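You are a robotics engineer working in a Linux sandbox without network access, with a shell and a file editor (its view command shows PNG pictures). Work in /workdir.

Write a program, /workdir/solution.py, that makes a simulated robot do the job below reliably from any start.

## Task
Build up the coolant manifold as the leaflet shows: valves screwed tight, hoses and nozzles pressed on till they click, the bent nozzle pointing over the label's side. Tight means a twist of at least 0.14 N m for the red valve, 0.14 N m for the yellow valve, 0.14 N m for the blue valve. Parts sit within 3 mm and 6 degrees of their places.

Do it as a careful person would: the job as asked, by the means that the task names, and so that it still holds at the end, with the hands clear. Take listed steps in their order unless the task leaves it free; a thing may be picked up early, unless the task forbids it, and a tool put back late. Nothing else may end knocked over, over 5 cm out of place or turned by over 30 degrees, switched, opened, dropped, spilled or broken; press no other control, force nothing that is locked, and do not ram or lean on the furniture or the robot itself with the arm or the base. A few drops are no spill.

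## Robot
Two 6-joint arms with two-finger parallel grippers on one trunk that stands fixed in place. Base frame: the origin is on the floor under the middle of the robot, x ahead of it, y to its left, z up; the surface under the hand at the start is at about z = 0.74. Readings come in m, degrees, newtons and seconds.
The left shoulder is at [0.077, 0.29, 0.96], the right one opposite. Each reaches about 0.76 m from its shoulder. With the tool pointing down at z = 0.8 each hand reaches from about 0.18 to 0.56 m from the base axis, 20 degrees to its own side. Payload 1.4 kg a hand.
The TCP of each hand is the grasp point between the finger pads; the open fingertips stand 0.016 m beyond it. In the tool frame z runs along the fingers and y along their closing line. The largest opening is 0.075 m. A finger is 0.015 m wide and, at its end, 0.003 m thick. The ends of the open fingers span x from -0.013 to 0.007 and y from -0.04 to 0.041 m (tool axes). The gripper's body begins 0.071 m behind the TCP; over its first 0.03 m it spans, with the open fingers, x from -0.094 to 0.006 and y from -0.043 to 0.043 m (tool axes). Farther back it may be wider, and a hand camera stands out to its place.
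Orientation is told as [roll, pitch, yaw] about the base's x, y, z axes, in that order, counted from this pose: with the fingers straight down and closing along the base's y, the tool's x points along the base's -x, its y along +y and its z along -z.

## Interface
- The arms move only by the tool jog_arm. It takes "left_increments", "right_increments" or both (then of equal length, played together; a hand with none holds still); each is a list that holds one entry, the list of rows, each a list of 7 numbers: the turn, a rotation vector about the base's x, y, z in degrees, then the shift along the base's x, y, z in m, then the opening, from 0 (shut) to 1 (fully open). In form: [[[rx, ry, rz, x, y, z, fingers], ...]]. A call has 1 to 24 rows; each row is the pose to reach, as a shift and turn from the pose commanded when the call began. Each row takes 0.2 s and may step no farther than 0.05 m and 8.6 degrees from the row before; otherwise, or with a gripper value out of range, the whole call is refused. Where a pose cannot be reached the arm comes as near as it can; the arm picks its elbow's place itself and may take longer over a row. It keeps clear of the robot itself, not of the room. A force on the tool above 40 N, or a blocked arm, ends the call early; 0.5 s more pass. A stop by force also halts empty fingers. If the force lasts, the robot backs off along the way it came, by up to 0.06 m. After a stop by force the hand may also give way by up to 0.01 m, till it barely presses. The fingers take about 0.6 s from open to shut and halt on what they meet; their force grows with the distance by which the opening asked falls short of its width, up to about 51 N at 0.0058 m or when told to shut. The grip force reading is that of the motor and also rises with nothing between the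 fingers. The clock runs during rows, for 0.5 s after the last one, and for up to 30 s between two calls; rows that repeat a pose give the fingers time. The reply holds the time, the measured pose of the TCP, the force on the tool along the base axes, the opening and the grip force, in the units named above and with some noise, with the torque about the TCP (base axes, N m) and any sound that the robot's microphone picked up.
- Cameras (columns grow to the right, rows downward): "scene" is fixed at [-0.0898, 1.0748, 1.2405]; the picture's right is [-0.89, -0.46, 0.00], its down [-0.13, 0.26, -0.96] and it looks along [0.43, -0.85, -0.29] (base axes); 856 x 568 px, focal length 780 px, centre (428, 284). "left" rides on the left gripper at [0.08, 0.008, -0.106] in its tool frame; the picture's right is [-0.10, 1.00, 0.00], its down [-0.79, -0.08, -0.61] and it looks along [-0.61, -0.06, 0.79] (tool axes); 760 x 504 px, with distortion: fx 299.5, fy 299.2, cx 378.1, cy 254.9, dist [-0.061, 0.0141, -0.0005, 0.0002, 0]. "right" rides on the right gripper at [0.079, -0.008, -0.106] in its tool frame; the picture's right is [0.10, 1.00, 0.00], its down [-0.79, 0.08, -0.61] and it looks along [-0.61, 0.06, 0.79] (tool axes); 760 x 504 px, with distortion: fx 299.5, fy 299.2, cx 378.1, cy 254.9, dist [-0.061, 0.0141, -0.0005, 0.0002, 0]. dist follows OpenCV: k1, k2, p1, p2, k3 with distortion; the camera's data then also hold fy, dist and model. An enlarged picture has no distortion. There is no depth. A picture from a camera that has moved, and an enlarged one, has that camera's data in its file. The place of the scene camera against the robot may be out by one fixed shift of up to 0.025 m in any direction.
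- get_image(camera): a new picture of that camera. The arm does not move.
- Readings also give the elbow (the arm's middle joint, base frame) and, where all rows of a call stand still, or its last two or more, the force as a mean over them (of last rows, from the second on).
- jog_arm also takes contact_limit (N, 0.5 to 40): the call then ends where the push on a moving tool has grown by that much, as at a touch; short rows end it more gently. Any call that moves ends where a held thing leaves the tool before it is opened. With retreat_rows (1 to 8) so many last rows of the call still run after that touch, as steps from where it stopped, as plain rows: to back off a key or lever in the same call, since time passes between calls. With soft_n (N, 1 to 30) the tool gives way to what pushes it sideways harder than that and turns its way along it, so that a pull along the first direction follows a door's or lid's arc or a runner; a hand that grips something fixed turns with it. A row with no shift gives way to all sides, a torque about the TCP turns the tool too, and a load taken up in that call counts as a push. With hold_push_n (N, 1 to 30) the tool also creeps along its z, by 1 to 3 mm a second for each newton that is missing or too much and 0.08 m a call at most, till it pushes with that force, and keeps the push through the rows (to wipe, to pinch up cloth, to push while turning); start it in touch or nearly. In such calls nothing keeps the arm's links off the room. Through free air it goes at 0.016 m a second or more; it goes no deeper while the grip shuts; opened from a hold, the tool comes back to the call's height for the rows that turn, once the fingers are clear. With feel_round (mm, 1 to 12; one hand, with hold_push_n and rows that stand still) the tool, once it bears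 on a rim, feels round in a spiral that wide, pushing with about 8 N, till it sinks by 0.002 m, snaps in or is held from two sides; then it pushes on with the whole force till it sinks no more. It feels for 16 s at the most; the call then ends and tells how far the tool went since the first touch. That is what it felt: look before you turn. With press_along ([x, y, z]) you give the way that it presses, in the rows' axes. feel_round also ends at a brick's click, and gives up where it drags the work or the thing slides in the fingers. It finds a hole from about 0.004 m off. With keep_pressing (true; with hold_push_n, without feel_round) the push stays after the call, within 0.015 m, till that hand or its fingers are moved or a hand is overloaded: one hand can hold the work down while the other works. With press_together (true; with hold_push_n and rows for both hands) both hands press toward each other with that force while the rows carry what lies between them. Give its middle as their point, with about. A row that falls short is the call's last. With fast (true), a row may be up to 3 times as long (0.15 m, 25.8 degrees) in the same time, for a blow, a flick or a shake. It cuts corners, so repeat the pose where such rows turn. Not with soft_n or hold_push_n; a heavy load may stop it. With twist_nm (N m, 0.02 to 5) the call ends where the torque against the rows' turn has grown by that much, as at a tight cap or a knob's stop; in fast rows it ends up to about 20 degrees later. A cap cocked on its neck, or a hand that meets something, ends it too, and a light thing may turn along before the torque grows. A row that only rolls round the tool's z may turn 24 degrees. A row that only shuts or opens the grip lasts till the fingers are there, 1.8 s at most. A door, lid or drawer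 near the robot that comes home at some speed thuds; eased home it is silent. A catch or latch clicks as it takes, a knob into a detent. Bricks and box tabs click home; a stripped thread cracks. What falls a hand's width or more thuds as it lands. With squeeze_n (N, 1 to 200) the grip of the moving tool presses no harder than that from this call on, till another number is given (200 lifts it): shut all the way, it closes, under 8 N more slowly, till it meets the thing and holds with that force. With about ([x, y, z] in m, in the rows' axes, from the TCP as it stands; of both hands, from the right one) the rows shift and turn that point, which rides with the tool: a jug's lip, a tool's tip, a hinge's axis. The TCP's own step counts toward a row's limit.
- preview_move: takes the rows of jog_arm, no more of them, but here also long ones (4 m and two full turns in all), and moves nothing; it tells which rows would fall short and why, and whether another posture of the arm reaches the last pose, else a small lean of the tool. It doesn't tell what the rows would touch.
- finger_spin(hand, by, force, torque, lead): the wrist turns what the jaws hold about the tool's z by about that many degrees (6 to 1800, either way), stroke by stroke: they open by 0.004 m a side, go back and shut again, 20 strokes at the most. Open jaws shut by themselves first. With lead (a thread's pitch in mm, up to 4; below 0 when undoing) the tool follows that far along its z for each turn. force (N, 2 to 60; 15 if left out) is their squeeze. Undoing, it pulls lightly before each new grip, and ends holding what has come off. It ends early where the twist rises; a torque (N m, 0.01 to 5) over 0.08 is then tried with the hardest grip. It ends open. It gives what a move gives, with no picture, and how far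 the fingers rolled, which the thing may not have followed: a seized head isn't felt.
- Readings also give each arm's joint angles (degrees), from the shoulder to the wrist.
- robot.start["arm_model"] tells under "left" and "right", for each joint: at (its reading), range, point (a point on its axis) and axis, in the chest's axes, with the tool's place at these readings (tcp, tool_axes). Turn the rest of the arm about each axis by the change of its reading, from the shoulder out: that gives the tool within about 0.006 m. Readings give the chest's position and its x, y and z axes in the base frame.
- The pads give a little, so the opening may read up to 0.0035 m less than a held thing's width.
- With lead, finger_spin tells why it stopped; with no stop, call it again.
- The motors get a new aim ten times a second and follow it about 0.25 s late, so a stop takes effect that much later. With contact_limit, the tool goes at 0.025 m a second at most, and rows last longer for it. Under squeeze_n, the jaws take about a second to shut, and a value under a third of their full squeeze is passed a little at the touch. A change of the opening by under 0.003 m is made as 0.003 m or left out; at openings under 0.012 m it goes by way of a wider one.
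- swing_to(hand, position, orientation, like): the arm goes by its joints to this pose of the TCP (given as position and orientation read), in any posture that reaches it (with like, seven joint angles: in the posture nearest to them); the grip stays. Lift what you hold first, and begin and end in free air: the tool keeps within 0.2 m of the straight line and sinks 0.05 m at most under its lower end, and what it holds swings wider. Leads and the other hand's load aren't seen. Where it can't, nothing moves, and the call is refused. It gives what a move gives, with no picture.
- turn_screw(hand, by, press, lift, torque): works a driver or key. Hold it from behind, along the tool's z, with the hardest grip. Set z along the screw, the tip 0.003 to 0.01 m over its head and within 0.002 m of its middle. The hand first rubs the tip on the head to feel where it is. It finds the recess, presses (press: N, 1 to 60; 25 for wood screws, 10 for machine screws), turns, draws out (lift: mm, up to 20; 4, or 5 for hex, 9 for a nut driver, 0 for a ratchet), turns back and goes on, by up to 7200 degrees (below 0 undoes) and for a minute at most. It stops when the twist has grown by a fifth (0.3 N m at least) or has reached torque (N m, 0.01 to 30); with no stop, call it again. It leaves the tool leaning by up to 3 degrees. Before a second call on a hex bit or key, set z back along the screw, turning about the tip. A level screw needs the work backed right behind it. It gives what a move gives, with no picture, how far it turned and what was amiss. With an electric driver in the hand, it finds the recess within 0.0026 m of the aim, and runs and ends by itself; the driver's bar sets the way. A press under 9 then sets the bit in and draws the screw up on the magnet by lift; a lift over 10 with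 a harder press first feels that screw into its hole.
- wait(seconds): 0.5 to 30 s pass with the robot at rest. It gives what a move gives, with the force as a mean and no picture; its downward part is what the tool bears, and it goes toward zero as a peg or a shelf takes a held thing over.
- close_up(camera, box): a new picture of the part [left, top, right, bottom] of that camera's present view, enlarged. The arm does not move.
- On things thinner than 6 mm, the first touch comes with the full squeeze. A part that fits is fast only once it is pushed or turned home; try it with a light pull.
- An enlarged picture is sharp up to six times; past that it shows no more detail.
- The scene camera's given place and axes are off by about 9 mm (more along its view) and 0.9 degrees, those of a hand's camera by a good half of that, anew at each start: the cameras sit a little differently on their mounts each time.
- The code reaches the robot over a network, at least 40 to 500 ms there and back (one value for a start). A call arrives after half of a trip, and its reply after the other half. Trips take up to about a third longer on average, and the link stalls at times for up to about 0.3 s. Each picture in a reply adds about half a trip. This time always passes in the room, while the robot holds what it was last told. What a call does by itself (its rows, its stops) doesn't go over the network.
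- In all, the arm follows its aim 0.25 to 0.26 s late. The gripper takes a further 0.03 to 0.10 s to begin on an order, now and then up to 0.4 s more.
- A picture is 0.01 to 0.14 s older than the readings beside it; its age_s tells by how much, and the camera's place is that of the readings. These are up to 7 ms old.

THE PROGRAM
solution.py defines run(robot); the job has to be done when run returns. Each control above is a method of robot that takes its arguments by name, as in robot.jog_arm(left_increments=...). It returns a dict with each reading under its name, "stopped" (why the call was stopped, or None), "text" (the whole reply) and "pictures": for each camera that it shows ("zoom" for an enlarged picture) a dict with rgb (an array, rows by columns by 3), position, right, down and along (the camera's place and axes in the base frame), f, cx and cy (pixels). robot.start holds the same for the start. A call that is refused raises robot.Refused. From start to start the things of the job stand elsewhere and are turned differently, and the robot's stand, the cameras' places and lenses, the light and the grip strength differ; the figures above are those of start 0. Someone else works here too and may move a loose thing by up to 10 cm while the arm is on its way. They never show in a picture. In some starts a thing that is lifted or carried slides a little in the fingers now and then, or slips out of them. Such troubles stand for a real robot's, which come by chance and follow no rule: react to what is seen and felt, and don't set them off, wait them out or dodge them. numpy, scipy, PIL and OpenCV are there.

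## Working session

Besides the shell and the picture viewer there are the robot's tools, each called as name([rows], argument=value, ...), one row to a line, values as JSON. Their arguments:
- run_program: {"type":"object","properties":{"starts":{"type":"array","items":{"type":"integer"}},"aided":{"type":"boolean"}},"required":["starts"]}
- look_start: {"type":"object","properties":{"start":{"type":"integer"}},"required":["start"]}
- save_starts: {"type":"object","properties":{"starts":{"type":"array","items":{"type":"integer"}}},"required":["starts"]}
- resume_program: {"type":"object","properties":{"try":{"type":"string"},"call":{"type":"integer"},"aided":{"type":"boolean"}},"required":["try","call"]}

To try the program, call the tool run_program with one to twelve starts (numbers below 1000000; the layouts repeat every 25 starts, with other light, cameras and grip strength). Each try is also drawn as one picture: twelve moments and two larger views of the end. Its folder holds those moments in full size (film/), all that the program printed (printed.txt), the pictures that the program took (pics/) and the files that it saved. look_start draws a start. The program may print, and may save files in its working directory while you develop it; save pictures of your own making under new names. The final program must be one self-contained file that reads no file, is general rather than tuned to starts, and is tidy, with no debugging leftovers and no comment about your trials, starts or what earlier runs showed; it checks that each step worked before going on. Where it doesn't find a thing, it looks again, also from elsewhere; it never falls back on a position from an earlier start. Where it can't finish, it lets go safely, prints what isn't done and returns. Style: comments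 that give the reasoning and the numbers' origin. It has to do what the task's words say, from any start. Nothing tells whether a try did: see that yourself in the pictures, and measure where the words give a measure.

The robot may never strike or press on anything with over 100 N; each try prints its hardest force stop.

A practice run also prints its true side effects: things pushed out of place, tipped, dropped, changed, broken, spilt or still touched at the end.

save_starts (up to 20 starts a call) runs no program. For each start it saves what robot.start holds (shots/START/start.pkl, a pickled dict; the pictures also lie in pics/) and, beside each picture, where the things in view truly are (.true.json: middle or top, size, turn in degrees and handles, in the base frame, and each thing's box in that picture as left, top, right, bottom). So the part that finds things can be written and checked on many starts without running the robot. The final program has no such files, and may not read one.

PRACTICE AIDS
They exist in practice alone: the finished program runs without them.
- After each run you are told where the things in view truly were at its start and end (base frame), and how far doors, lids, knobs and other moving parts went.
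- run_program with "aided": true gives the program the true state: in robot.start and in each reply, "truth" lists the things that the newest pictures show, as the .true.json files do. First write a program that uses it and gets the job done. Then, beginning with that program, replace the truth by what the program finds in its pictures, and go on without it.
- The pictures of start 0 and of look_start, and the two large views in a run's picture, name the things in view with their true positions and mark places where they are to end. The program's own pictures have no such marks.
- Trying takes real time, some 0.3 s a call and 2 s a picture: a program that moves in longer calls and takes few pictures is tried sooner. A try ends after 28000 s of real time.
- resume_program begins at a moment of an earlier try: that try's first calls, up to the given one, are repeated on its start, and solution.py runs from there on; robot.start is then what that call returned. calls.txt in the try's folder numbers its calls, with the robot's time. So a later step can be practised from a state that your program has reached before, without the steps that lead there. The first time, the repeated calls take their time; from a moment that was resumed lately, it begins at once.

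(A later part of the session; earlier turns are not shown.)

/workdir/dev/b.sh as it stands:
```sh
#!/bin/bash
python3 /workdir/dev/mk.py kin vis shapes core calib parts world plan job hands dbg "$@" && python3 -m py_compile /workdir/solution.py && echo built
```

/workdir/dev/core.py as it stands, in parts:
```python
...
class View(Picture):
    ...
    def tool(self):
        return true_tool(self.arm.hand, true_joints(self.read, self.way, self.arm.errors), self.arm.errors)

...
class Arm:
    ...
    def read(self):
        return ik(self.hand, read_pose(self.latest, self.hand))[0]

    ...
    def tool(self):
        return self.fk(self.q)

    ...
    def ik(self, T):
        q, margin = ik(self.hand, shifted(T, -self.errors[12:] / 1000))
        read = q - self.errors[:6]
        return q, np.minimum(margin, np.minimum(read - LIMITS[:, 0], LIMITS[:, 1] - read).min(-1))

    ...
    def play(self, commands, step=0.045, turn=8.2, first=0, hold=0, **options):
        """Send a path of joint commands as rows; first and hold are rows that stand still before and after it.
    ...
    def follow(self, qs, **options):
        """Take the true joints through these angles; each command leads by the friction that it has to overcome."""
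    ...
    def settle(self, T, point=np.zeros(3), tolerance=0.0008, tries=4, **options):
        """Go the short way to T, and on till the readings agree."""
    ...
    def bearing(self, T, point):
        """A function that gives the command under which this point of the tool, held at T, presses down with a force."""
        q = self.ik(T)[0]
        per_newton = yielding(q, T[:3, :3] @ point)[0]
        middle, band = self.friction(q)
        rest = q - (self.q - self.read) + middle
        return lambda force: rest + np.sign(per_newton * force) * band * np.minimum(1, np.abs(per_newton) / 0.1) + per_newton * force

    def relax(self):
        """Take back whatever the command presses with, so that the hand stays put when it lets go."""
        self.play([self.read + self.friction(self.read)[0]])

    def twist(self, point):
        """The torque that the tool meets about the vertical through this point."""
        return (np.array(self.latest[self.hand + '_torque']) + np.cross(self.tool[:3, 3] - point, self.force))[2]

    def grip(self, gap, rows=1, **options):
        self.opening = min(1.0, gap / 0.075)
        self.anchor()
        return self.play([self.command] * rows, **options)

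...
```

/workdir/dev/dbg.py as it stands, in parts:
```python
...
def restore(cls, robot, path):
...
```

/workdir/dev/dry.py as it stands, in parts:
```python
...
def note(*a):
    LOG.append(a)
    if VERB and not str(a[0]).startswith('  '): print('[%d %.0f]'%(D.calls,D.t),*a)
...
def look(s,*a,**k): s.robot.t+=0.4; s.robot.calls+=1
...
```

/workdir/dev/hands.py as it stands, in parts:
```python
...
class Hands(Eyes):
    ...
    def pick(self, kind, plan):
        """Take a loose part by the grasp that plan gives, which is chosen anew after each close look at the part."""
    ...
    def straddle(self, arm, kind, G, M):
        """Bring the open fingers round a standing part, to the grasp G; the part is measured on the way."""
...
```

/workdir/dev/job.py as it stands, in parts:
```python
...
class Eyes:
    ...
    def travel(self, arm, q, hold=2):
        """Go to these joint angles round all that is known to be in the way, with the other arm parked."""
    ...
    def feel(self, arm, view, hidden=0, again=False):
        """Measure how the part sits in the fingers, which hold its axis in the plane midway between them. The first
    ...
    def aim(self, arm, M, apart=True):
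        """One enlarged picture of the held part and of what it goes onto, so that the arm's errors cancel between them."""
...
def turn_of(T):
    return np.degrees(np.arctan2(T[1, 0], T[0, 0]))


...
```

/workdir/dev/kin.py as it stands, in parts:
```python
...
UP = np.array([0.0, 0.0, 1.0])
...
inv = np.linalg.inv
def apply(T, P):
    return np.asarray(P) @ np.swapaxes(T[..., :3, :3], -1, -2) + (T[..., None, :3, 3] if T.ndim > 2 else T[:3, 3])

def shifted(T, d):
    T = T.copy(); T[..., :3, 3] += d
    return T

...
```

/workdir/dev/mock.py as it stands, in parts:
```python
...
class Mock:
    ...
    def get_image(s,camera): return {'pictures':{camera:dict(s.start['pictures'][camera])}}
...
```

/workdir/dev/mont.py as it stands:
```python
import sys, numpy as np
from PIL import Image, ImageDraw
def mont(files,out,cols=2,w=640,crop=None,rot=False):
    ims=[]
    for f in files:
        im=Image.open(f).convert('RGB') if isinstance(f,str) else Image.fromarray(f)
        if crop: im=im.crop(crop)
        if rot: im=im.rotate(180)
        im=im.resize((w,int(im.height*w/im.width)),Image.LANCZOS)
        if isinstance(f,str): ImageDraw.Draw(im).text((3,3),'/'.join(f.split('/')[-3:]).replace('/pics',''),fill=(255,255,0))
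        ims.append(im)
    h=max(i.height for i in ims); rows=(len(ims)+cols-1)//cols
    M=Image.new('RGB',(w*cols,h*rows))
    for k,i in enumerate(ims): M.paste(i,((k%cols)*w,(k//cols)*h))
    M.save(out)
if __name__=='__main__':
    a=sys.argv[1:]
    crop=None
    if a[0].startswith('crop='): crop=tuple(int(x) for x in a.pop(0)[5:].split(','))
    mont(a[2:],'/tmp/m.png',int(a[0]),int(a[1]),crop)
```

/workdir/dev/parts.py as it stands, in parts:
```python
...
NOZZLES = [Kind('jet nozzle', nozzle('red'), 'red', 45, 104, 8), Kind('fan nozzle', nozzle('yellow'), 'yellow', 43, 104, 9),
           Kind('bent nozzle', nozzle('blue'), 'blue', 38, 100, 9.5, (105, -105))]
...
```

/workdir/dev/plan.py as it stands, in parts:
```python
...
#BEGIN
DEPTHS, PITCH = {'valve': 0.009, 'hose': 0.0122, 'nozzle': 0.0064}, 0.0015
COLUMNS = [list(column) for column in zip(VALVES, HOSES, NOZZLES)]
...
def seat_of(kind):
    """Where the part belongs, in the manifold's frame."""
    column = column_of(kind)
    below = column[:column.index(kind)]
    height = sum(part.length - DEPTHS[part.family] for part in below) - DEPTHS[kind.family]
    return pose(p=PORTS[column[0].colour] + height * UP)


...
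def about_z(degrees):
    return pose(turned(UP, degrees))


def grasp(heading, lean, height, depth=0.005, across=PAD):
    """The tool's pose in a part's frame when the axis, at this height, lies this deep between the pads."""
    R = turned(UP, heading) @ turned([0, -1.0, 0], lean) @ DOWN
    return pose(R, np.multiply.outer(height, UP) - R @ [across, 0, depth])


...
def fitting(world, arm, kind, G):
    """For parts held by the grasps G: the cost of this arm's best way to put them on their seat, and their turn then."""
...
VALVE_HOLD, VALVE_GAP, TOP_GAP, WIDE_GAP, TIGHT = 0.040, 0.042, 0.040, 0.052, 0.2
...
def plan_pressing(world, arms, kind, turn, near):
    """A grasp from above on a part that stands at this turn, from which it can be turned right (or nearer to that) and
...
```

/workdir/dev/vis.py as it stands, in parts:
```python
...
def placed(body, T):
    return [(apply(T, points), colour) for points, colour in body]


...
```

resume_program(try="044_start11", call=503)

```text
start 11: the program ran to its end; ended at 1499 s after 362 calls; force stops 1, the hardest at 40 N; side effects: none; picture: runs/045_start11/film.png
truly, at the start (base frame, m): red valve middle [0.402, 0.259, 0.753], turned 76.0 degrees; long jointed hose middle [0.56, -0.505, 0.798], turned -58.0 degrees; jet nozzle middle [0.42, -0.053, 0.748], turned 58.0 degrees; yellow valve middle [0.559, 0.09, 0.753], turned -78.0 degrees; short jointed hose middle [0.364, -0.287, 0.751], turned 119.0 degrees; fan nozzle middle [0.276, -0.499, 0.749], turned 144.0 degrees; blue valve middle [0.62, 0.157, 0.753], turned 64.0 degrees; medium jointed hose middle [0.557, -0.264, 0.751], turned 159.0 degrees; bent nozzle middle [0.363, -0.192, 0.749], turned 76.0 degrees; valve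 block middle [0.47, 0.13, 0.748], turned -90.0 degrees; hose board middle [0.528, -0.454, 0.751], turned -58.0 degrees; scrap tray middle [0.46, 0.36, 0.754], turned -90.0 degrees
truly, at the end (base frame, m): long jointed hose middle [0.48, -0.055, 0.868], turned 22.0 degrees; jet nozzle middle [0.48, -0.055, 0.925], turned -135.0 degrees; yellow valve middle [0.48, -0.13, 0.804], turned 162.0 degrees; short jointed hose middle [0.48, -0.13, 0.852], turned -162.0 degrees; fan nozzle middle [0.48, -0.13, 0.894], turned -87.0 degrees; blue valve middle [0.48, -0.205, 0.804], turned 153.0 degrees; medium jointed hose middle [0.48, -0.205, 0.86], turned -149.0 degrees; bent nozzle middle [0.48, -0.192, 0.91], turned 159.0 degrees; scrap tray middle [0.46, 0.36, 0.754], turned -90.0 degrees; hose board middle [0.527, -0.454, 0.751], turned -58.0 degrees
fan nozzle: the fan nozzle no longer stands on its seat
fan nozzle: the fan nozzle no longer stands on its seat
bent nozzle: the bent nozzle no longer stands on its seat
bent nozzle: the fingers missed the bent nozzle
bent nozzle: the bent nozzle lies otherwise than it seemed to
bent nozzle: the bent nozzle no longer stands on its seat
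bent nozzle: the bent nozzle is nowhere to be seen
```

```bash
cd /workdir/runs; d=$(ls -d 045* | head -1); echo $d; cut -c1-170 $d/out.txt | head -230
```

```text
045_start11
[0 0s] resume 917.4 /workdir/runs/044_start11/ck_503.pkl
[503 917s] next jet nozzle 6.4 1.0
[505 925s] travel missed [ 1.05  0.62 -0.38  2.78  0.96  0.31]
[508 927s] sight jet nozzle True [0.79 0.99 1.  ] [ 0.2 -1.1  2.3] tilt 104 z 749.7
[508 927s] pick jet nozzle right cost 6.5 gap 0.036 slant -6 lean 80 q [ 46.  66.  64.  61.  23. -51.]
[510 930s]   down [-1.   0.3 -0.5]  [ 1.8  2.9 -0.3]
[511 932s]   down [ 1.4  0.4 -0.4]  [-2.2 -0.8  0.6]
[512 933s]   down [ 0.8  0.9 -0.3]  [-1.2 -2.1  0.6]
[513 934s]   shut 0.0209 0.022 [ 1.1  1.  -0.4] [-1.9 -0.8  0. ]
[515 937s] held jet nozzle 0.94 [-0.9  0.  -0.6  0.2  0.9  0.2] gap 0.0209
[515 937s] put jet nozzle [0.24] [40.]
[519 950s]   at 18 [ 0.06  0.41 18.75] [-0.2  0.4  1.4] 
[520 950s] held jet nozzle 0.83 [-0.2 -0.   0.   0.1  0.  -0. ] gap 0.0209
[520 950s]   seat 0.77 [ 9.5  5.9 -0.   1.6 -0.8  0.8] [0.7 0.5 0.2]
[522 953s]   at 10 [ 0.29 -0.38 10.47] [-0.4 -0.3  1.7] 
[523 953s] held jet nozzle 0.8 [-0.4  0.  -0.  -0.1 -0.   0. ] gap 0.0209
[523 953s]   seat 0.9 [ 3.1  3.2 -0.  -0.4  0.2 -0.1] [0.6 0.4 0.2]
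[524 955s]   at 8 [ 0.36 -0.39  7.76] [0.7 0.2 0.9] 
[525 956s]   at 3 [-0.57  0.79  3.76] [ 0.3 -0.2  1.8] 
[526 957s]   at -1 [0.83 1.04 2.84] [0.3 0.3 1.5] 
[527 959s]   nudged 2 [0.72 0.57 1.78] [-0.3  0.5  1.7] 
[528 959s]   seat 0.85 [-2.5  0.5 -0.4 -0.1 -0.1  0.1] [0.6 0.4 0.3]
[528 959s]   in? [0.84 0.68 1.69]
[530 961s] above jet nozzle right 20.0 30.0 -30.0 90.0
[533 967s]   seat 0.88 [ 7.4  5.7  0.3 -0.3 -1.1 -0.7] [0.7 0.5 0.9]
[533 967s] gauge [0.97 0.78] [-0.2 -0.2  2.9] [ 0.1 -0.1  2.7] tilt 1.6 turn 40.0
[537 972s]   seat 0.88 [ 3.4  1.9  0.  -0.6 -0.3 -0.6] [0.9 0.5 0.8]
[537 972s] gauge [0.97 0.69] [0.3 0.3 2.5] [-0.   0.1  2.7] tilt 1.7 turn 40.0
[541 978s]   shut 0.0209 turn 0.0 [-0.13 -0.04  0.26]
[542 980s]   pressed 18 [-0.17 -0.56 -9.39] [ 0.2 -0.3  3.3] click 0.0209
[543 982s]   pulled -7.9 [-0.1 -0.3 -7.6]  0.0209
[546 986s] next fan nozzle 9.2 0.7
[548 991s] sight fan nozzle True [0.81 0.97 1.  ] [-3.  -0.1  4.4] tilt 104 z 753.8
[550 994s] sight fan nozzle True [0.88 1.   0.9 ] [ 0.5 -0.2  0.5] tilt 105 z 754.3
[550 994s] pick fan nozzle right cost 29.2 gap 0.036 slant 29 lean 85 q [-29.  55.  91.  67.  14. -76.]
[551 996s]   down [ 0.7  0.7 -0.5]  [-1.8  1.3  1.3]
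[552 997s]   down [-0.2 -1.4 -0.9]  [0.5 0.2 1.3]
[554 1000s]   down [ 0.4 -2.   3.2]  [ 3.8 -1.4  6.6]
[555 1001s]   shut 0.0214 0.022 [-0.4 -0.8  0.9] [ 1.2 -1.2  4.2]
[557 1003s] held fan nozzle 0.91 [-1.   3.1  0.1  0.8  0.8 -0.3] gap 0.0214
[557 1003s] put fan nozzle [3.63] [320.]
[560 1013s]   at 18 [-1.24  0.07 16.23] [ 0.3 -0.6  0.3] 
[561 1013s] held fan nozzle 0.95 [-0.5  0.1 -0.  -0.  -0.   0. ] gap 0.0214
[561 1013s]   seat 0.76 [2.1 8.1 3.3 1.3 1.7 0.9] [0.2 0.1 0.1]
[564 1017s]   at 10 [ 0.98  1.2  10.69] [-0.3 -1.1  0.3] 
[565 1017s] held fan nozzle 0.83 [-0.2  0.1 -0.  -0.1  0.   0. ] gap 0.0214
[565 1017s]   seat 0.78 [-0.7  5.3 -0.1 -0.8 -0.4 -0.6] [0.2 0.1 0.2]
[567 1020s]   at 8 [0.33 0.31 7.3 ] [-0.1 -1.1  1.6] 
[568 1021s]   at 3 [-0.09  0.25  4.27] [-1.7 -0.7  1. ] 
[569 1022s]   at -1 [ 0.73 -0.09  2.23] [-1.3 -0.8  0.4] 
[570 1022s]   seat 0.85 [ 0.4  7.1 -0.1  0.1 -0.5  0.1] [0.2 0.1 0.1]
[570 1022s]   in? [0.59 0.4  2.16]
[572 1025s] above fan nozzle right 15.0 30.0 -65.0 110.0
[575 1032s]   seat 0.83 [-0.6 23.2 -5.4  0.9  0.5 -0.4] [0.6 0.4 0.6]
[575 1032s] gauge failed 0.0 -1.0
[575 1032s] TROUBLE the fan nozzle no longer stands on its seat
[579 1036s] found fan nozzle [ 526.14 -169.78  749.65] [  45.26  -42.71 -147.02] [  0.77   0.93 179.75]
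[579 1036s] next fan nozzle None 2.6
[581 1041s] sight fan nozzle True [0.79 0.92 1.  ] [ 2.7 -2.  -3.4] tilt 105 z 746.3
[581 1041s] pick fan nozzle right cost 2.4 gap 0.036 slant 6 lean 90 q [ 14.  65.  56.  53. -15. -49.]
[583 1044s]   down [-0.1 -0.2 -1.1]  [0.5 0.8 0.9]
[584 1045s]   down [ 0.6 -1.   1.6]  [ 0.2 -0.4  1.5]
[586 1048s]   down [ 4.7 -0.3  2.5]  [-2.2 -1.  -0.3]
[587 1049s]   shut 0.0207 0.022 [ 5.8 -0.2  2.4] [-1.9 -1.6  0.5]
[588 1052s] lay fan nozzle [ 360.  -320.   748.6] heading 90 q [ -7.  22. 137.  10.  13.  81.]
[593 1063s]   laid [ 0.4 -0.2  2.8] [-1.7  0.4  4.3]
[596 1066s] next fan nozzle 9.2 0.7
[599 1073s] sight fan nozzle True [0.82 0.94 1.  ] [-2.9  0.2  1.4] tilt 104 z 752.1
[599 1073s] pick fan nozzle right cost 9.4 gap 0.036 slant -12 lean 80 q [ 16.  31. 137.   7.  27. -77.]
[600 1075s]   down [-0.7 -0.8  1.4]  [ 0.5 -0.3  1.4]
[601 1076s]   down [-1.4  0.6 -0.4]  [-0.1 -0.3  1. ]
[602 1078s]   down [-0.1  0.5  0.4]  [0.5 0.1 0.4]
[603 1079s]   shut 0.0209 0.022 [0.7 0.5 0.5] [-0.7  0.6  1.7]
[605 1081s] held fan nozzle 0.86 [ 0.6 -0.2  0.8 -0.1 -0.1 -0.2] gap 0.0209
[605 1081s] put fan nozzle [2.26] [20.]
[607 1087s]   at 18 [-0.17  1.6  19.11] [0.5 0.3 0.8] 
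[608 1087s] held fan nozzle 0.9 [ 1.6  0.  -0.   0.4  0.   0. ] gap 0.0209
[608 1087s]   seat 0.77 [ 3.3 18.7  3.   1.1  1.5  1.1] [0.1 0.1 0.1]
[611 1091s]   at 10 [ 0.87 -0.25 12.1 ] [0.6 0.2 1.1] 
[612 1091s] held fan nozzle 0.81 [ 0.2  0.   0.   0.   0.  -0. ] gap 0.0209
[612 1091s]   seat 0.72 [-0.7  2.8 -2.2  0.1 -0.2 -0. ] [0.2 0.1 0.1]
[613 1093s]   at 8 [-0.31 -0.21  7.66] [-0.7  0.4  1.1] 
[614 1094s]   at 3 [-0.12  0.03  2.8 ] [-2.  -1.   1.5] 
[615 1095s]   at -1 [-0.26  0.36  2.85] [-2.8 -0.1  1.8] 
[616 1097s]   nudged 2 [-0.07 -0.65  2.09] [-6.7 -2.3  4.7] 
[617 1097s]   seat 0.74 [ 2.2  2.1 -5.5  0.4 -0.4 -0.3] [0.6 0.1 0.2]
[617 1097s]   in? [-0.47 -0.21  2.38]
[619 1100s] above fan nozzle right 20.0 90.0 -25.0 110.0
[623 1108s]   seat 0.83 [-2.6 20.8 -1.   0.5 -1.   0.4] [0.1 0.7 0.9]
[623 1108s] gauge failed 0.03896103896103896 -0.9830472
[623 1108s] TROUBLE the fan nozzle no longer stands on its seat
[627 1115s] found fan nozzle [605.54  -6.71 749.29] [ 124.56  121.08 -147.99] [  0.89   0.97 351.21]
[627 1115s] next fan nozzle None 8.5
[630 1124s] sight fan nozzle True [0.72 0.78 1.  ] [ 3.5  2.8 -6.1] tilt 103 z 743.2
[630 1124s] pick fan nozzle left cost 12.1 gap 0.056999999999999995 slant -1 lean 100 q [-23.  71.  53.  19.  30.  32.]
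[632 1127s]   down [-0.   0.7  0.8]  [-5.1  1.9  0.1]
[633 1128s]   down [ 0.7 -0.2 -1.2]  [-4.3  1.2  1.4]
[635 1131s]   down [ 2.7 -1.3  3. ]  [-2.  -0.1  1. ]
[636 1132s]   shut 0.0407 0.043 [ 3.  -1.6  3.1] [-5.   2.1  1.1]
[637 1135s] lay fan nozzle [300.    40.   751.34] heading 150 q [-39.  32. 119.  22.  31.  76.]
[638 1140s] travel missed [0.09 0.41 0.12 1.77 0.17 0.49]
[643 1146s]   laid [1.3 0.3 1.8] [-1.3  0.9  0.4]
[646 1150s] next fan nozzle 12.9 0.7
[650 1162s] sight fan nozzle True [0.84 0.76 1.  ] [ 1.1 -2.2  0. ] tilt 104 z 753.2
[650 1162s] pick fan nozzle right cost 25.0 gap 0.036 slant 17 lean 85 q [ 65.  65.  65.  69.  18. -86.]
[653 1167s]   down [-2.  -0.5  1.8]  [-2.1 -2.4  0.8]
[654 1168s]   down [0.1 0.8 0.5]  [-0.5  0.2  0. ]
[655 1169s]   down [-0.3 -0.5  0.5]  [-0.7  0.6  0.6]
[656 1171s]   shut 0.0209 0.022 [-0.  -0.5  0.4] [-0.4  1.2  1.7]
[658 1173s] held fan nozzle 0.86 [-2.1 13.4  1.2 -0.4  1.2 -1.1] gap 0.0209
[658 1173s] put fan nozzle [3.41] [330.]
[661 1182s]   at 18 [-0.95  0.32 16.87] [-0.2  0.6  1.2] 
[662 1182s] held fan nozzle 0.8 [-0.9  0.1 -0.  -0.  -0.   0. ] gap 0.0209
[662 1182s]   seat 0.79 [ 2.8 12.7  0.9  1.7  0.7  0.6] [0.2 0.1 0.1]
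[665 1187s]   at 10 [-0.12 -0.25  9.96] [0.3 0.8 1. ] 
[666 1187s] held fan nozzle 0.76 [-0.  0.  0. -0.  0.  0.] gap 0.0209
[666 1187s]   seat 0.73 [-3.   2.6 -2.8 -0.2 -0.3 -0.1] [0.2 0.1 0.1]
[668 1190s]   at 8 [-0.01 -0.63  6.88] [0.4 0.4 0.2] 
[669 1191s]   at 3 [-0.43 -0.96  4.17] [0.5 0.  1.2] 
[670 1192s]   at -1 [0.66 0.53 2.65] [ 0.1 -0.2  1.4] 
[671 1194s]   nudged 2 [-0.5   1.27  0.02] [-1.2  0.6  3.1] 
[672 1194s]   seat 0.83 [-0.1  5.3  7.4 -0.4  1.2 -0.1] [0.2 0.1 0.1]
[672 1194s]   in? [-0.12  0.09  0.11]
[674 1196s] above fan nozzle right 15.0 40.0 -65.0 110.0
[677 1203s]   seat 0.83 [-0.5 22.9 -3.8  0.9  0.1 -0.5] [0.5 0.4 0.6]
[677 1203s] gauge [0.68 0.78] [-0.5 -0.6  4.6] [ 0.1 -0.1  3.8] tilt 2.0 turn -33.5
[680 1206s]   seat 0.85 [-2.7  1.8  3.   0.   0.4  0. ] [0.5 0.5 0.6]
[680 1206s] gauge [0.76 0.56] [-0.3 -0.4  3.7] [ 0.1 -0.1  3.3] tilt 3.4 turn -32.1
[682 1210s]   shut 0.0212 turn 32.1 [ 0.16 -0.65  0.25]
[685 1214s] above fan nozzle right 15.0 70.0 -65.0 110.0
[687 1215s]   seat 0.78 [-4.3 -1.2  1.7 -0.4  0.5 -0.8] [0.4 0.8 0.6]
[687 1215s] gauge [0.79 0.51] [-0.3 -1.2  3.7] [ 0.1 -0.1  2.9] tilt 1.1 turn 1.4
[691 1221s]   shut 0.0212 turn -1.4 [1.16 0.35 3.34]
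[692 1223s]   pressed 18 [ -0.86  -1.11 -10.95] [0.  0.3 3.7] click 0.0212
[693 1225s]   pulled -7.7 [-1.3 -0.1 -9.4]  0.0212
[696 1229s] next bent nozzle None 0.5
[698 1233s] sight bent nozzle True [0.86 0.96 1.  ] [-2.5 -1.6  3.2] tilt 100 z 752.9
[698 1233s] pick bent nozzle right cost 0.7 gap 0.036 slant 0 lean 115 q [ 18.  26. 130.   8.  -2.  -9.]
[699 1235s]   down [0.4 0.9 1.6]  [-0.4 -0.8  1.2]
[700 1236s]   down [-0.2  0.3 -0.5]  [-0.3  0.4  1.2]
[702 1239s]   down [2.2 0.8 0.7]  [-0.2  0.3  0.8]
[703 1240s]   shut 0.0209 0.022 [2.  0.5 0.3] [-0.1 -0.1  3.4]
[704 1242s] lay bent nozzle [ 300.  -240.   750.9] heading -75 q [ 16.  24. 135.  26.  15.  91.]
[708 1250s]   laid [ 1.1 -0.3  4.5] [-1.5  0.3  7.1]
[711 1254s] next bent nozzle 8.4 0.5
[713 1257s] sight bent nozzle True [0.8  0.96 1.  ] [ 0.6 -3.   0.3] tilt 98 z 755.3
[713 1257s] pick bent nozzle right cost 15.8 gap 0.036 slant 24 lean 75 q [-14.  27. 153. -11. -32.  63.]
[714 1259s]   down [-1.2  0.6  0. ]  [ 0.1 -0.3  1.9]
[715 1260s]   down [-1.3  0.6  0.6]  [-0.4  0.7  1.2]
[716 1261s] STOP stopped in row 3 (right hand): the force on the tool passed its limit at 40 N (the readings are from after the stop); the commanded pose is now the measu
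[718 1263s]   down [-1.3 -0.1  2.7]  [-4.3 -3.9  7.8]
[719 1265s]   shut 0.0212 0.022 [-2.2  0.7  2.1] [-0.1 -0.9  2.6]
[721 1267s] held bent nozzle 0.82 [-2.4 -4.4 -0.9 -1.5  0.2  0.7] gap 0.0212
[721 1267s] put bent nozzle [2.46] [240.]
[724 1274s]   at 18 [ 0.92  0.16 18.28] [-2.1 -0.3  0.1] 
[725 1274s] held bent nozzle 0.84 [ 0.4 -0.   0.   0.2  0.  -0. ] gap 0.0212
[725 1274s]   seat 0.56 [-19.6  12.5  -2.2   2.4   1.7   0.1] [0.8 0.2 0.2]
[727 1277s]   at 10 [ 1.22  0.27 10.61] [-0.6 -0.4  0.5] 
[728 1277s] held bent nozzle 0.81 [ 0.5 -0.1  0.   0.1  0.  -0. ] gap 0.0212
[728 1277s]   seat 0.52 [-1.4 10.2 -1.8 -0.1 -0.  -0.2] [0.9 0.2 0.2]
[730 1280s]   at 8 [1.65 0.48 8.27] [-1.3 -0.3  0.5] 
[732 1282s]   at 8 [-0.85 -0.04  4.15] [-2.3 -0.8  0.3] 
[733 1284s]   at 3 [ 0.31 -0.61  3.12] [-1.  -0.3  0.5] 
[734 1285s]   at -1 [1.29 0.31 4.49] [-3.7 -1.8  3.5] 
[735 1286s]   nudged 2 [ 1.95 -0.94  4.54] [-2.2 -0.5  5.1] 
[736 1288s]   nudged 4 [1.62 0.   4.63] [-2.  -0.1  3.5] 
[737 1288s]   seat 0.57 [-1.2 12.9 -2.7 -0.2 -0.4  0.6] [0.9 0.2 0.2]
[737 1288s]   in? [1.82 0.43 4.03]
[741 1293s]   at 10 [-0.68  0.38  9.56] [-0.8 -1.3 -1.5] 
[742 1293s] held bent nozzle 0.73 [ 0.4 -0.  -0.  -1.1  0.  -0. ] gap 0.0212
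[742 1293s]   seat 0.65 [ 0.3 12.6 -0.6 -0.2 -1.3 -1.1] [0.8 0.2 0.2]
[744 1296s]   at 8 [ 0.55 -0.44  8.92] [ 0.1 -1.  -2.3] 
[745 1298s]   at 3 [ 0.66 -0.32  3.88] [-4.9 -0.6  2.9] 
[746 1299s]   at -1 [0.38 0.12 3.47] [-7.5 -2.6  5.8] 
[747 1300s]   nudged 2 [1.19 0.41 4.49] [-4.7 -1.3  5.9] 
[748 1302s]   nudged 4 [0.99 0.32 4.46] [-2.3 -1.   5.7] 
[749 1302s]   seat 0.77 [-0.6  5.1 -5.2 -0.7  1.1  1.2] [0.8 0.2 0.2]
[749 1302s]   in? [ 1.63 -0.84  3.28]
[751 1304s] above bent nozzle right 5.0 -100.0 -100.0 125.0
[753 1311s] travel missed [-0.06  0.33  0.11 -4.92  0.16  0.1 ]
[755 1313s] travel missed [ 0.07  0.08  0.46 -5.15 -0.06  0.17]
[758 1316s]   seat 0.69 [ 7.6 18.4  0.   2.4  2.7  0.1] [0.2 0.7 1. ]
[758 1316s] gauge failed 0.0 -1.0
[758 1316s] TROUBLE the bent nozzle no longer stands on its seat
[762 1323s] found bent nozzle [ 580.22 -133.29  758.09] [  96.7    69.23 -153.42] [  0.8    1.   255.53]
[762 1323s] next bent nozzle 0.4 0.5
[764 1329s] sight bent nozzle True [0.8  0.75 1.  ] [ 3.  -2.9 -3.2] tilt 3 z 754.9
[764 1329s] pick bent nozzle right cost 1.2 gap 0.036 slant 1 lean 45 q [  8.  67.  58.  40. -40. -66.]
[767 1333s]   down [ 1.7 -0.1  0.7]  [-3.   0.3 -0.2]
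[768 1335s]   down [-4.2  0.  -1.7]  [-3.2 -0.6  0.7]
[770 1337s]   down [1.4 0.3 0.9]  [-2.8 -0.9  0.1]
[771 1339s]   shut 0.0 0.022 [0.7 0.4 1.9] [-1.9 -0.5  0.5]
[773 1342s] TROUBLE the fingers missed the bent nozzle
[773 1342s] next bent nozzle 0.6 0.5
[775 1343s] doubt [0.21 0.24 1.  ]
[775 1343s] sight bent nozzle True [0.79 0.96 1.  ] [-18.8  35.3  -7.9] tilt 98 z 747.0
[775 1343s] TROUBLE the bent nozzle lies otherwise than it seemed to
[775 1343s] next bent nozzle None 6.2
[779 1355s] sight bent nozzle True [0.74 0.85 1.  ] [ 1.   4.9 -0.8] tilt 100 z 746.2
[779 1355s] pick bent nozzle left cost 5.4 gap 0.036 slant -12 lean 55 q [-33.  74.  48.  16.  22.   7.]
[782 1360s]   down [ 1.  -0.9 -0.2]  [-3.2  0.5  1.4]
[783 1361s]   down [ 2.3 -2.   2.6]  [ 0.3 -0.4  1.7]
[785 1364s]   down [ 2.1 -0.6 -1.3]  [0.2 0.7 4.3]
[786 1365s]   shut 0.0207 0.022 [ 2.  -0.9 -1.3] [-1.9  0.5  1.2]
[787 1367s] lay bent nozzle [ 270.   -120.    750.45] heading 120 q [-60.  40. 121. -26.   9.  -5.]
[791 1377s]   laid [-0.1  0.2  2.3] [ 0.1 -0.4  1.7]
[794 1381s] next bent nozzle 8.4 0.5
[797 1391s] sight bent nozzle True [0.86 0.87 1.  ] [ 0.6 -5.2  3.6] tilt 98 z 756.5
[799 1393s] sight bent nozzle True [0.83 0.94 1.  ] [ 0.2 -0.8 -0.1] tilt 98 z 756.3
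[799 1393s] pick bent nozzle right cost 19.1 gap 0.036 slant 24 lean 85 q [ 47.  48. 101.  58.   4. -69.]
[800 1395s]   down [-0.2  0.5 -0.8]  [-1.3 -0.8 -0.1]
[801 1397s]   down [ 0.5 -1.2 -1.9]  [ 0.4 -0.6  0.8]
[803 1399s]   down [0.8 0.  2.8]  [1.6 2.4 6.2]
[804 1401s]   shut 0.0214 0.022 [1.  0.3 1.2] [1.7 1.5 7.5]
[806 1403s] held bent nozzle 0.97 [-1.1 -0.7  0.4  1.   0.8  0.1] gap 0.0214
[806 1403s] put bent nozzle [4.65] [280.]
[809 1412s]   at 18 [-1.06  0.39 18.17] [-0.3  0.2  0.2] 
[810 1412s] held bent nozzle 0.94 [ 0.4 -0.1  0.   0.2  0.  -0. ] gap 0.0214
[810 1412s]   seat 0.65 [ 0.6 20.  -4.4  1.2 -1.5  0.3] [0.4 0.4 0.2]
[813 1416s]   at 10 [-0.58 -0.94 10.4 ] [-0.9  0.4  1.1] 
[814 1416s] held bent nozzle 0.98 [ 0.1 -0.1  0.   0.  -0.  -0. ] gap 0.0214
[814 1416s]   seat 0.59 [-15.3  10.7   0.7   0.8   1.   -1.6] [0.5 0.6 0.4]
[816 1419s]   at 8 [0.86 0.48 9.1 ] [-1.1  0.2  0.4] 
[817 1420s]   at 3 [0.05 0.46 4.29] [-1.7  0.5  0.8] 
[818 1422s]   at -1 [0.48 0.02 4.27] [-3.6 -0.1  4.1] 
[819 1423s]   nudged 2 [-0.26 -0.54  2.55] [-0.5  0.4  3.2] 
[820 1424s]   nudged 4 [-0.64 -1.7   1.85] [1.5 0.6 2.9] 
[821 1424s]   seat 0.58 [-11.3   4.4  -0.8   0.4   0.4   2.1] [0.4 0.4 0.2]
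[821 1424s]   in? [-1.13 -2.17 -0.27]
[823 1427s] above bent nozzle right 15.0 -65.0 -80.0 105.0
```

```bash
cd /workdir/dev; sed -i "s/'nozzle': 0.0064}/'nozzle': 0.0122}/" plan.py; cat > y3.py <<'E'
def resume(robot):
    t=robot.start['time']; path=None
    for run_ in open('/workdir/dev/resume.txt').read().split():
        for line in open('/workdir/runs/%s/calls.txt'%run_):
            w=line.split()
            if w[0].isdigit() and abs(float(w[1])-t)<0.11 and os.path.exists('/workdir/runs/%s/ck_%03d.pkl'%(run_,int(w[0]))): path='/workdir/runs/%s/ck_%03d.pkl'%(run_,int(w[0]))
    note('resume',t,path)
    return restore(Job,robot,path)[0]
def truth(arm,name):
    r=arm.robot.get_image(camera=arm.hand)
    t=r.get('truth'); t=t.get('things',t) if isinstance(t,dict) else t
    note('   TRUTH',[(x['centre'],x['yaw'],x.get('tilt')) for x in t if name in x['name']])
def onto(self,arm,stop):
    kind = arm.load
    self.feel(arm, arm.look(apply(arm.tool @ arm.hold, kind.points), 0.008))
    cost, turn = fitting(self.world, arm, kind, inv(arm.hold)[None])
    note('put', kind.name, cost, turn)
    M, seat = self.world.manifold, seat_of(kind) @ about_z(turn[0]); mouth=0.0122; arm.clicked=False
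    def goal(height): return shifted(M @ seat @ inv(arm.hold), height * UP)
    def error(): return (arm.tool @ arm.hold - M @ seat)[:3, 3]
    def go(height, **options):
        arm.settle(goal(height), arm.hold[:3, 3], **options)
        note('  at %.0f' % (1000 * height), 1000 * error(), arm.force, 'click' * arm.clicked)
    self.travel(arm, arm.ik(goal(mouth + 0.028))[0], hold=1)
    go(mouth + 0.012, tolerance=0.003, tries=2); M = self.aim(arm, M)
    go(mouth + 0.004, tolerance=0.001, tries=3); M = self.aim(arm, M)
    go(mouth + 0.0015, tolerance=0.0009, tries=3)
    go(stop,tolerance=0.0005,tries=1)
    return M,seat
def go(robot):
    J=resume(robot); kind=NOZZLES[0]
    arm=J.pick(kind,plan_direct)
    M,seat=onto(J,arm,0.008)
    press=arm.bearing(shifted(M@seat@inv(arm.hold),0.007*UP),arm.hold[:3,3])
    for force in (1,2,4,6,8,10,12,14,16,19,22):
        arm.play([press(force)],hold=2)
        M=J.aim(arm,M,apart=False)
        note('force',force,1000*(arm.tool@arm.hold-M@seat)[:3,3],arm.force,arm.clicked,arm.gap); truth(arm,'jet')
        if arm.clicked: break
    arm.relax(); arm.grip(TOP_GAP,rows=2); truth(arm,'jet'); arm.load=None
    J.world.placed[kind]=seat
    arm,lean,start,low,high=plan_pressing(J.world,J.arms,kind,0,arm)
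    M=J.straddle(arm,kind,grasp(start,lean,0.01,0.007),J.world.manifold); truth(arm,'jet')
    upright=M@seat_of(kind)
    arm.settle(upright@grasp(start,lean,0.01,0.007),tolerance=0.0012,tries=3)
    arm.grip(0.0,rows=3,squeeze_n=200); T0=arm.tool
    for turn in (-5,-10,-20,-30,-40):
        arm.follow(arm.ik((upright@about_z(turn)@inv(upright)@T0)[None])[0],hold=2)
        note('turn',turn,round(turn_of(arm.tool@inv(T0)),1),round(arm.twist(upright[:3,3]),2),arm.gap); truth(arm,'jet')
    arm.grip(TOP_GAP,rows=2); arm.settle(upright@grasp(start,lean,0.01,0.007),tolerance=0.0012,tries=3); truth(arm,'jet')
    arm.grip(0.0,rows=3,squeeze_n=200); T0=arm.tool
    press=arm.bearing(T0,np.zeros(3))
    for force in (4,8,12,16,20,25,30):
        arm.play([press(-force)],hold=2)
        note('pull',force,1000*(arm.tool-T0)[:3,3],arm.force,arm.gap,J.latest.get('heard')); truth(arm,'jet')
        if arm.tool[2,3]-T0[2,3]>0.015: break
E
./b.sh y3
```

```text
built
```

resume_program(try="044_start11", call=503, aided=true)

```text
start 11: the program ran to its end; ended at 1021 s after 92 calls; force stops 0; side effects: coolant nozzle0 is still touched; picture: runs/046_start11/film.png
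truly, at the start (base frame, m): red valve middle [0.402, 0.259, 0.753], turned 76.0 degrees; long jointed hose middle [0.56, -0.505, 0.798], turned -58.0 degrees; jet nozzle middle [0.42, -0.053, 0.748], turned 58.0 degrees; yellow valve middle [0.559, 0.09, 0.753], turned -78.0 degrees; short jointed hose middle [0.364, -0.287, 0.751], turned 119.0 degrees; fan nozzle middle [0.276, -0.499, 0.749], turned 144.0 degrees; blue valve middle [0.62, 0.157, 0.753], turned 64.0 degrees; medium jointed hose middle [0.557, -0.264, 0.751], turned 159.0 degrees; bent nozzle middle [0.363, -0.192, 0.749], turned 76.0 degrees; valve block middle [0.47, 0.13, 0.748], turned -90.0 degrees; hose board middle [0.528, -0.454, 0.751], turned -58.0 degrees; scrap tray middle [0.46, 0.36, 0.754], turned -90.0 degrees
truly, at the end (base frame, m): long jointed hose middle [0.48, -0.055, 0.868], turned 22.0 degrees; jet nozzle middle [0.505, -0.041, 0.999], turned -171.0 degrees; short jointed hose middle [0.48, -0.13, 0.852], turned -162.0 degrees; fan nozzle middle [0.276, -0.499, 0.749], turned 144.0 degrees; blue valve middle [0.48, -0.205, 0.804], turned 153.0 degrees; medium jointed hose middle [0.48, -0.205, 0.86], turned -149.0 degrees; bent nozzle middle [0.363, -0.192, 0.749], turned 76.0 degrees; cone head middle [0.44, 0.52, 0.784], turned -90.0 degrees; valve block middle [0.47, 0.13, 0.748], turned -90.0 degrees; leaflet middle [0.756, -0.092, 0.873], turned -90.0 degrees; scrap tray middle [0.46, 0.36, 0.754], turned -90.0 degrees; rusty bearing middle [0.54, 0.53, 0.746], turned -90.0 degrees
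```

```bash
cd /workdir/runs; d=$(ls -d 046* | head -1); echo $d; cut -c1-170 $d/out.txt | head -230
```

```text
046_start11
[0 0s] resume 917.4 /workdir/runs/044_start11/ck_503.pkl
[505 924s] travel missed [ 1.06  0.14 -0.27  2.77  1.11  0.09]
[508 927s] sight jet nozzle True [0.83 0.99 1.  ] [ 0.4 -0.7  2.5] tilt 104 z 749.9
[508 927s] pick jet nozzle right cost 6.6 gap 0.036 slant -6 lean 80 q [ 46.  66.  64.  61.  23. -51.]
[511 931s]   down [-0.7  0.1 -0.8]  [ 1.6  3.1 -0.9]
[512 933s]   down [-1.2  0.1 -0.7]  [-1.3 -2.3 -0.3]
[514 935s]   down [0.1 0.8 0.7]  [-2.8 -2.1  0.7]
[515 936s]   shut 0.0207 0.022 [-0.1  0.8  0.2] [-2.2 -2.2  1.5]
[517 939s] held jet nozzle 0.98 [-0.9  0.  -0.3 -0.4  1.9  0.2] gap 0.0207
[517 939s] put jet nozzle [0.34] [40.]
[520 951s]   at 24 [-1.45 -0.17 23.98] [-0.1 -0.1  1.3] 
[521 951s] held jet nozzle 0.78 [-0.3 -0.   0.   0.1  0.  -0. ] gap 0.0207
[521 951s]   seat 0.9 [10.8  7.4 -0.   1.2 -0.5  1.1] [0.5 0.4 0.1]
[522 952s]   at 16 [-0.03 -0.32 16.34] [-0.3 -0.2  1.7] 
[523 952s] held jet nozzle 0.71 [-0.2 -0.   0.  -0.1  0.  -0. ] gap 0.0207
[523 952s]   seat 0.97 [ 2.5  1.6  0.2  0.2 -0.6 -0.3] [0.5 0.3 0.1]
[524 954s]   at 14 [-0.27 -0.03 14.01] [0.7 0.2 0.9] 
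[525 955s]   at 8 [0.26 0.02 8.75] [ 0.5 -0.2  1.8] 
[527 956s]   seat 0.97 [-1.8  1.4 -0.2 -0.3  0.2 -0.1] [0.5 0.4 0.2]
[527 956s] force 1 [0.26 0.33 8.44] [0.6 0.6 1.8] False 0.0207
[528 956s]    TRUTH [([0.479, -0.055, 0.933], -131.0, 0)]
[530 958s]   seat 0.96 [-1.2  1.6 -0.3 -0.1 -0.  -0.3] [0.5 0.4 0.1]
[530 958s] force 2 [0.04 0.17 8.52] [3.  2.2 0.9] False 0.0207
[531 958s]    TRUTH [([0.479, -0.056, 0.933], -131.0, 0)]
[533 960s]   seat 0.96 [-1.8  1.3 -0.2 -0.5 -0.2 -0.7] [0.5 0.4 0.2]
[533 960s] force 4 [0.54 0.18 8.39] [4.9 3.5 3.7] False 0.0207
[534 960s]    TRUTH [([0.479, -0.056, 0.933], -131.0, 0)]
[535 962s] STOP stopped in row 3 (right hand): the arm was blocked; the commanded pose is now the measured one [ 27.  20. 139. -57.  -8.  -1.]
[536 962s]   seat 0.93 [-0.2  2.4 -0.2  0.6  0.3  0.4] [0.5 0.4 0.1]
[536 962s] force 6 [ 0.4  -0.28  8.71] [-0.6  0.4 -0.2] False 0.0207
[537 962s]    TRUTH [([0.479, -0.056, 0.933], -131.0, 0)]
[539 966s] STOP stopped in row 5 (right hand): the arm was blocked; the commanded pose is now the measured one [ 27.  20. 139. -57.  -7.  -1.]
[540 966s]   seat 0.94 [-1.1  1.8 -0.1 -0.1 -0.4  0.1] [0.5 0.3 0.1]
[540 966s] force 8 [0.62 0.44 7.86] [1.8 0.8 0.7] False 0.0207
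[541 966s]    TRUTH [([0.48, -0.055, 0.933], -131.0, 0)]
[543 969s] STOP stopped in row 5 (right hand): the arm was blocked; the commanded pose is now the measured one [ 27.  20. 139. -57.  -7.  -1.]
[544 969s]   seat 0.91 [-0.8  1.7 -0.3 -0.1  0.4  0.1] [0.5 0.4 0.2]
[544 969s] force 10 [0.49 0.13 5.81] [1.2 1.6 1. ] False 0.0207
[545 969s]    TRUTH [([0.48, -0.055, 0.931], -131.0, 0)]
[547 973s] STOP stopped in row 6 (right hand): the arm was blocked; the commanded pose is now the measured one [ 27.  20. 139. -57.  -7.  -1.]
[548 973s]   seat 0.94 [-0.8  1.  -0.3 -0.   0.1 -0.1] [0.5 0.4 0.1]
[548 973s] force 12 [0.43 0.01 5.2 ] [1.8 0.6 0.8] False 0.0207
[549 973s]    TRUTH [([0.48, -0.055, 0.931], -131.0, 0)]
[551 977s] STOP stopped in row 6 (right hand): the arm was blocked; the commanded pose is now the measured one [ 27.  20. 139. -57.  -8.  -1.]
[552 977s]   seat 0.94 [-0.9  1.2 -0.3  0.  -0.4  0.1] [0.5 0.4 0.1]
[552 977s] force 14 [0.75 0.16 3.36] [ 1.1  1.4 -0.2] False 0.0207
[553 977s]    TRUTH [([0.48, -0.055, 0.929], -131.0, 0)]
[555 981s] STOP stopped in row 7 (right hand): the arm was blocked; the commanded pose is now the measured one [ 27.  21. 139. -57.  -7.  -1.]
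[556 981s]   seat 0.93 [-2.4  0.8 -0.  -0.3 -0.  -0.3] [0.6 0.4 0.1]
[556 981s] force 16 [ 0.41 -0.09 -1.23] [ 6.   4.7 -0.1] True 0.0207
[557 981s]    TRUTH [([0.48, -0.055, 0.924], -131.0, 1)]
[561 985s]    TRUTH [([0.48, -0.055, 0.924], -131.0, 1)]
[564 991s]   seat 0.9 [ 8.4  6.1 -0.2 -0.4  0.2 -0.1] [0.7 0.5 1.1]
[564 991s] gauge [0.98 0.78] [-0.4 -0.3  0.1] [ 0.  -0.  -0.4] tilt 2.0 turn 40.0
[568 996s]   seat 0.9 [ 3.1  1.2  0.1 -0.3  0.1 -0.9] [0.8 0.5 0.9]
[568 996s] gauge [0.93 0.68] [-0.2 -0.  -0.4] [-0.   0.1 -0.5] tilt 3.0 turn 40.0
[569 996s]    TRUTH [([0.48, -0.055, 0.924], -131.0, 1)]
[573 1002s] turn -5 -4.5 0.08 0.0209
[574 1002s]    TRUTH [([0.48, -0.055, 0.924], -136.0, 1)]
[575 1003s] turn -10 -9.7 0.13 0.0209
[576 1003s]    TRUTH [([0.48, -0.055, 0.924], -141.0, 1)]
[577 1005s] turn -20 -19.5 0.1 0.0209
[578 1005s]    TRUTH [([0.48, -0.055, 0.925], -151.0, 1)]
[579 1006s] turn -30 -29.9 0.1 0.0209
[580 1006s]    TRUTH [([0.48, -0.056, 0.925], -161.0, 2)]
[581 1008s] turn -40 -39.8 0.11 0.0209
[582 1008s]    TRUTH [([0.48, -0.056, 0.925], -171.0, 2)]
[586 1013s]    TRUTH [([0.48, -0.056, 0.925], -171.0, 2)]
[588 1016s] pull 4 [ 0.05  0.2  -0.02] [-1.   0.2 -8.4] 0.0212 snap
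[589 1016s]    TRUTH [([0.48, -0.055, 0.925], -171.0, 1)]
[590 1018s] pull 8 [0.2 0.8 0.8] [-1.6 -0.8 -9.8] 0.0212 snap
[591 1018s]    TRUTH [([0.48, -0.055, 0.925], -171.0, 1)]
[592 1019s] pull 12 [0.84 1.18 6.23] [-2.9 -2.1 -2.7] 0.0212 snap
[593 1019s]    TRUTH [([0.49, -0.05, 0.955], -171.0, 5)]
[594 1020s] pull 16 [27.98 16.   71.19] [ 1.  -0.5 -0.3] 0.0212 snap
[595 1020s]    TRUTH [([0.505, -0.041, 0.999], -171.0, 13)]
```

```bash
cd /workdir/runs/045_start11; rm -f /tmp/m.png; python3 ../../dev/mont.py 3 620 v557_held.jpg v605_held.jpg v658_held.jpg v721_held.jpg v806_held.jpg v814_seat.jpg v677_gauge.jpg v687_gauge.jpg v713_sight.jpg
```

```text
(no output)
```

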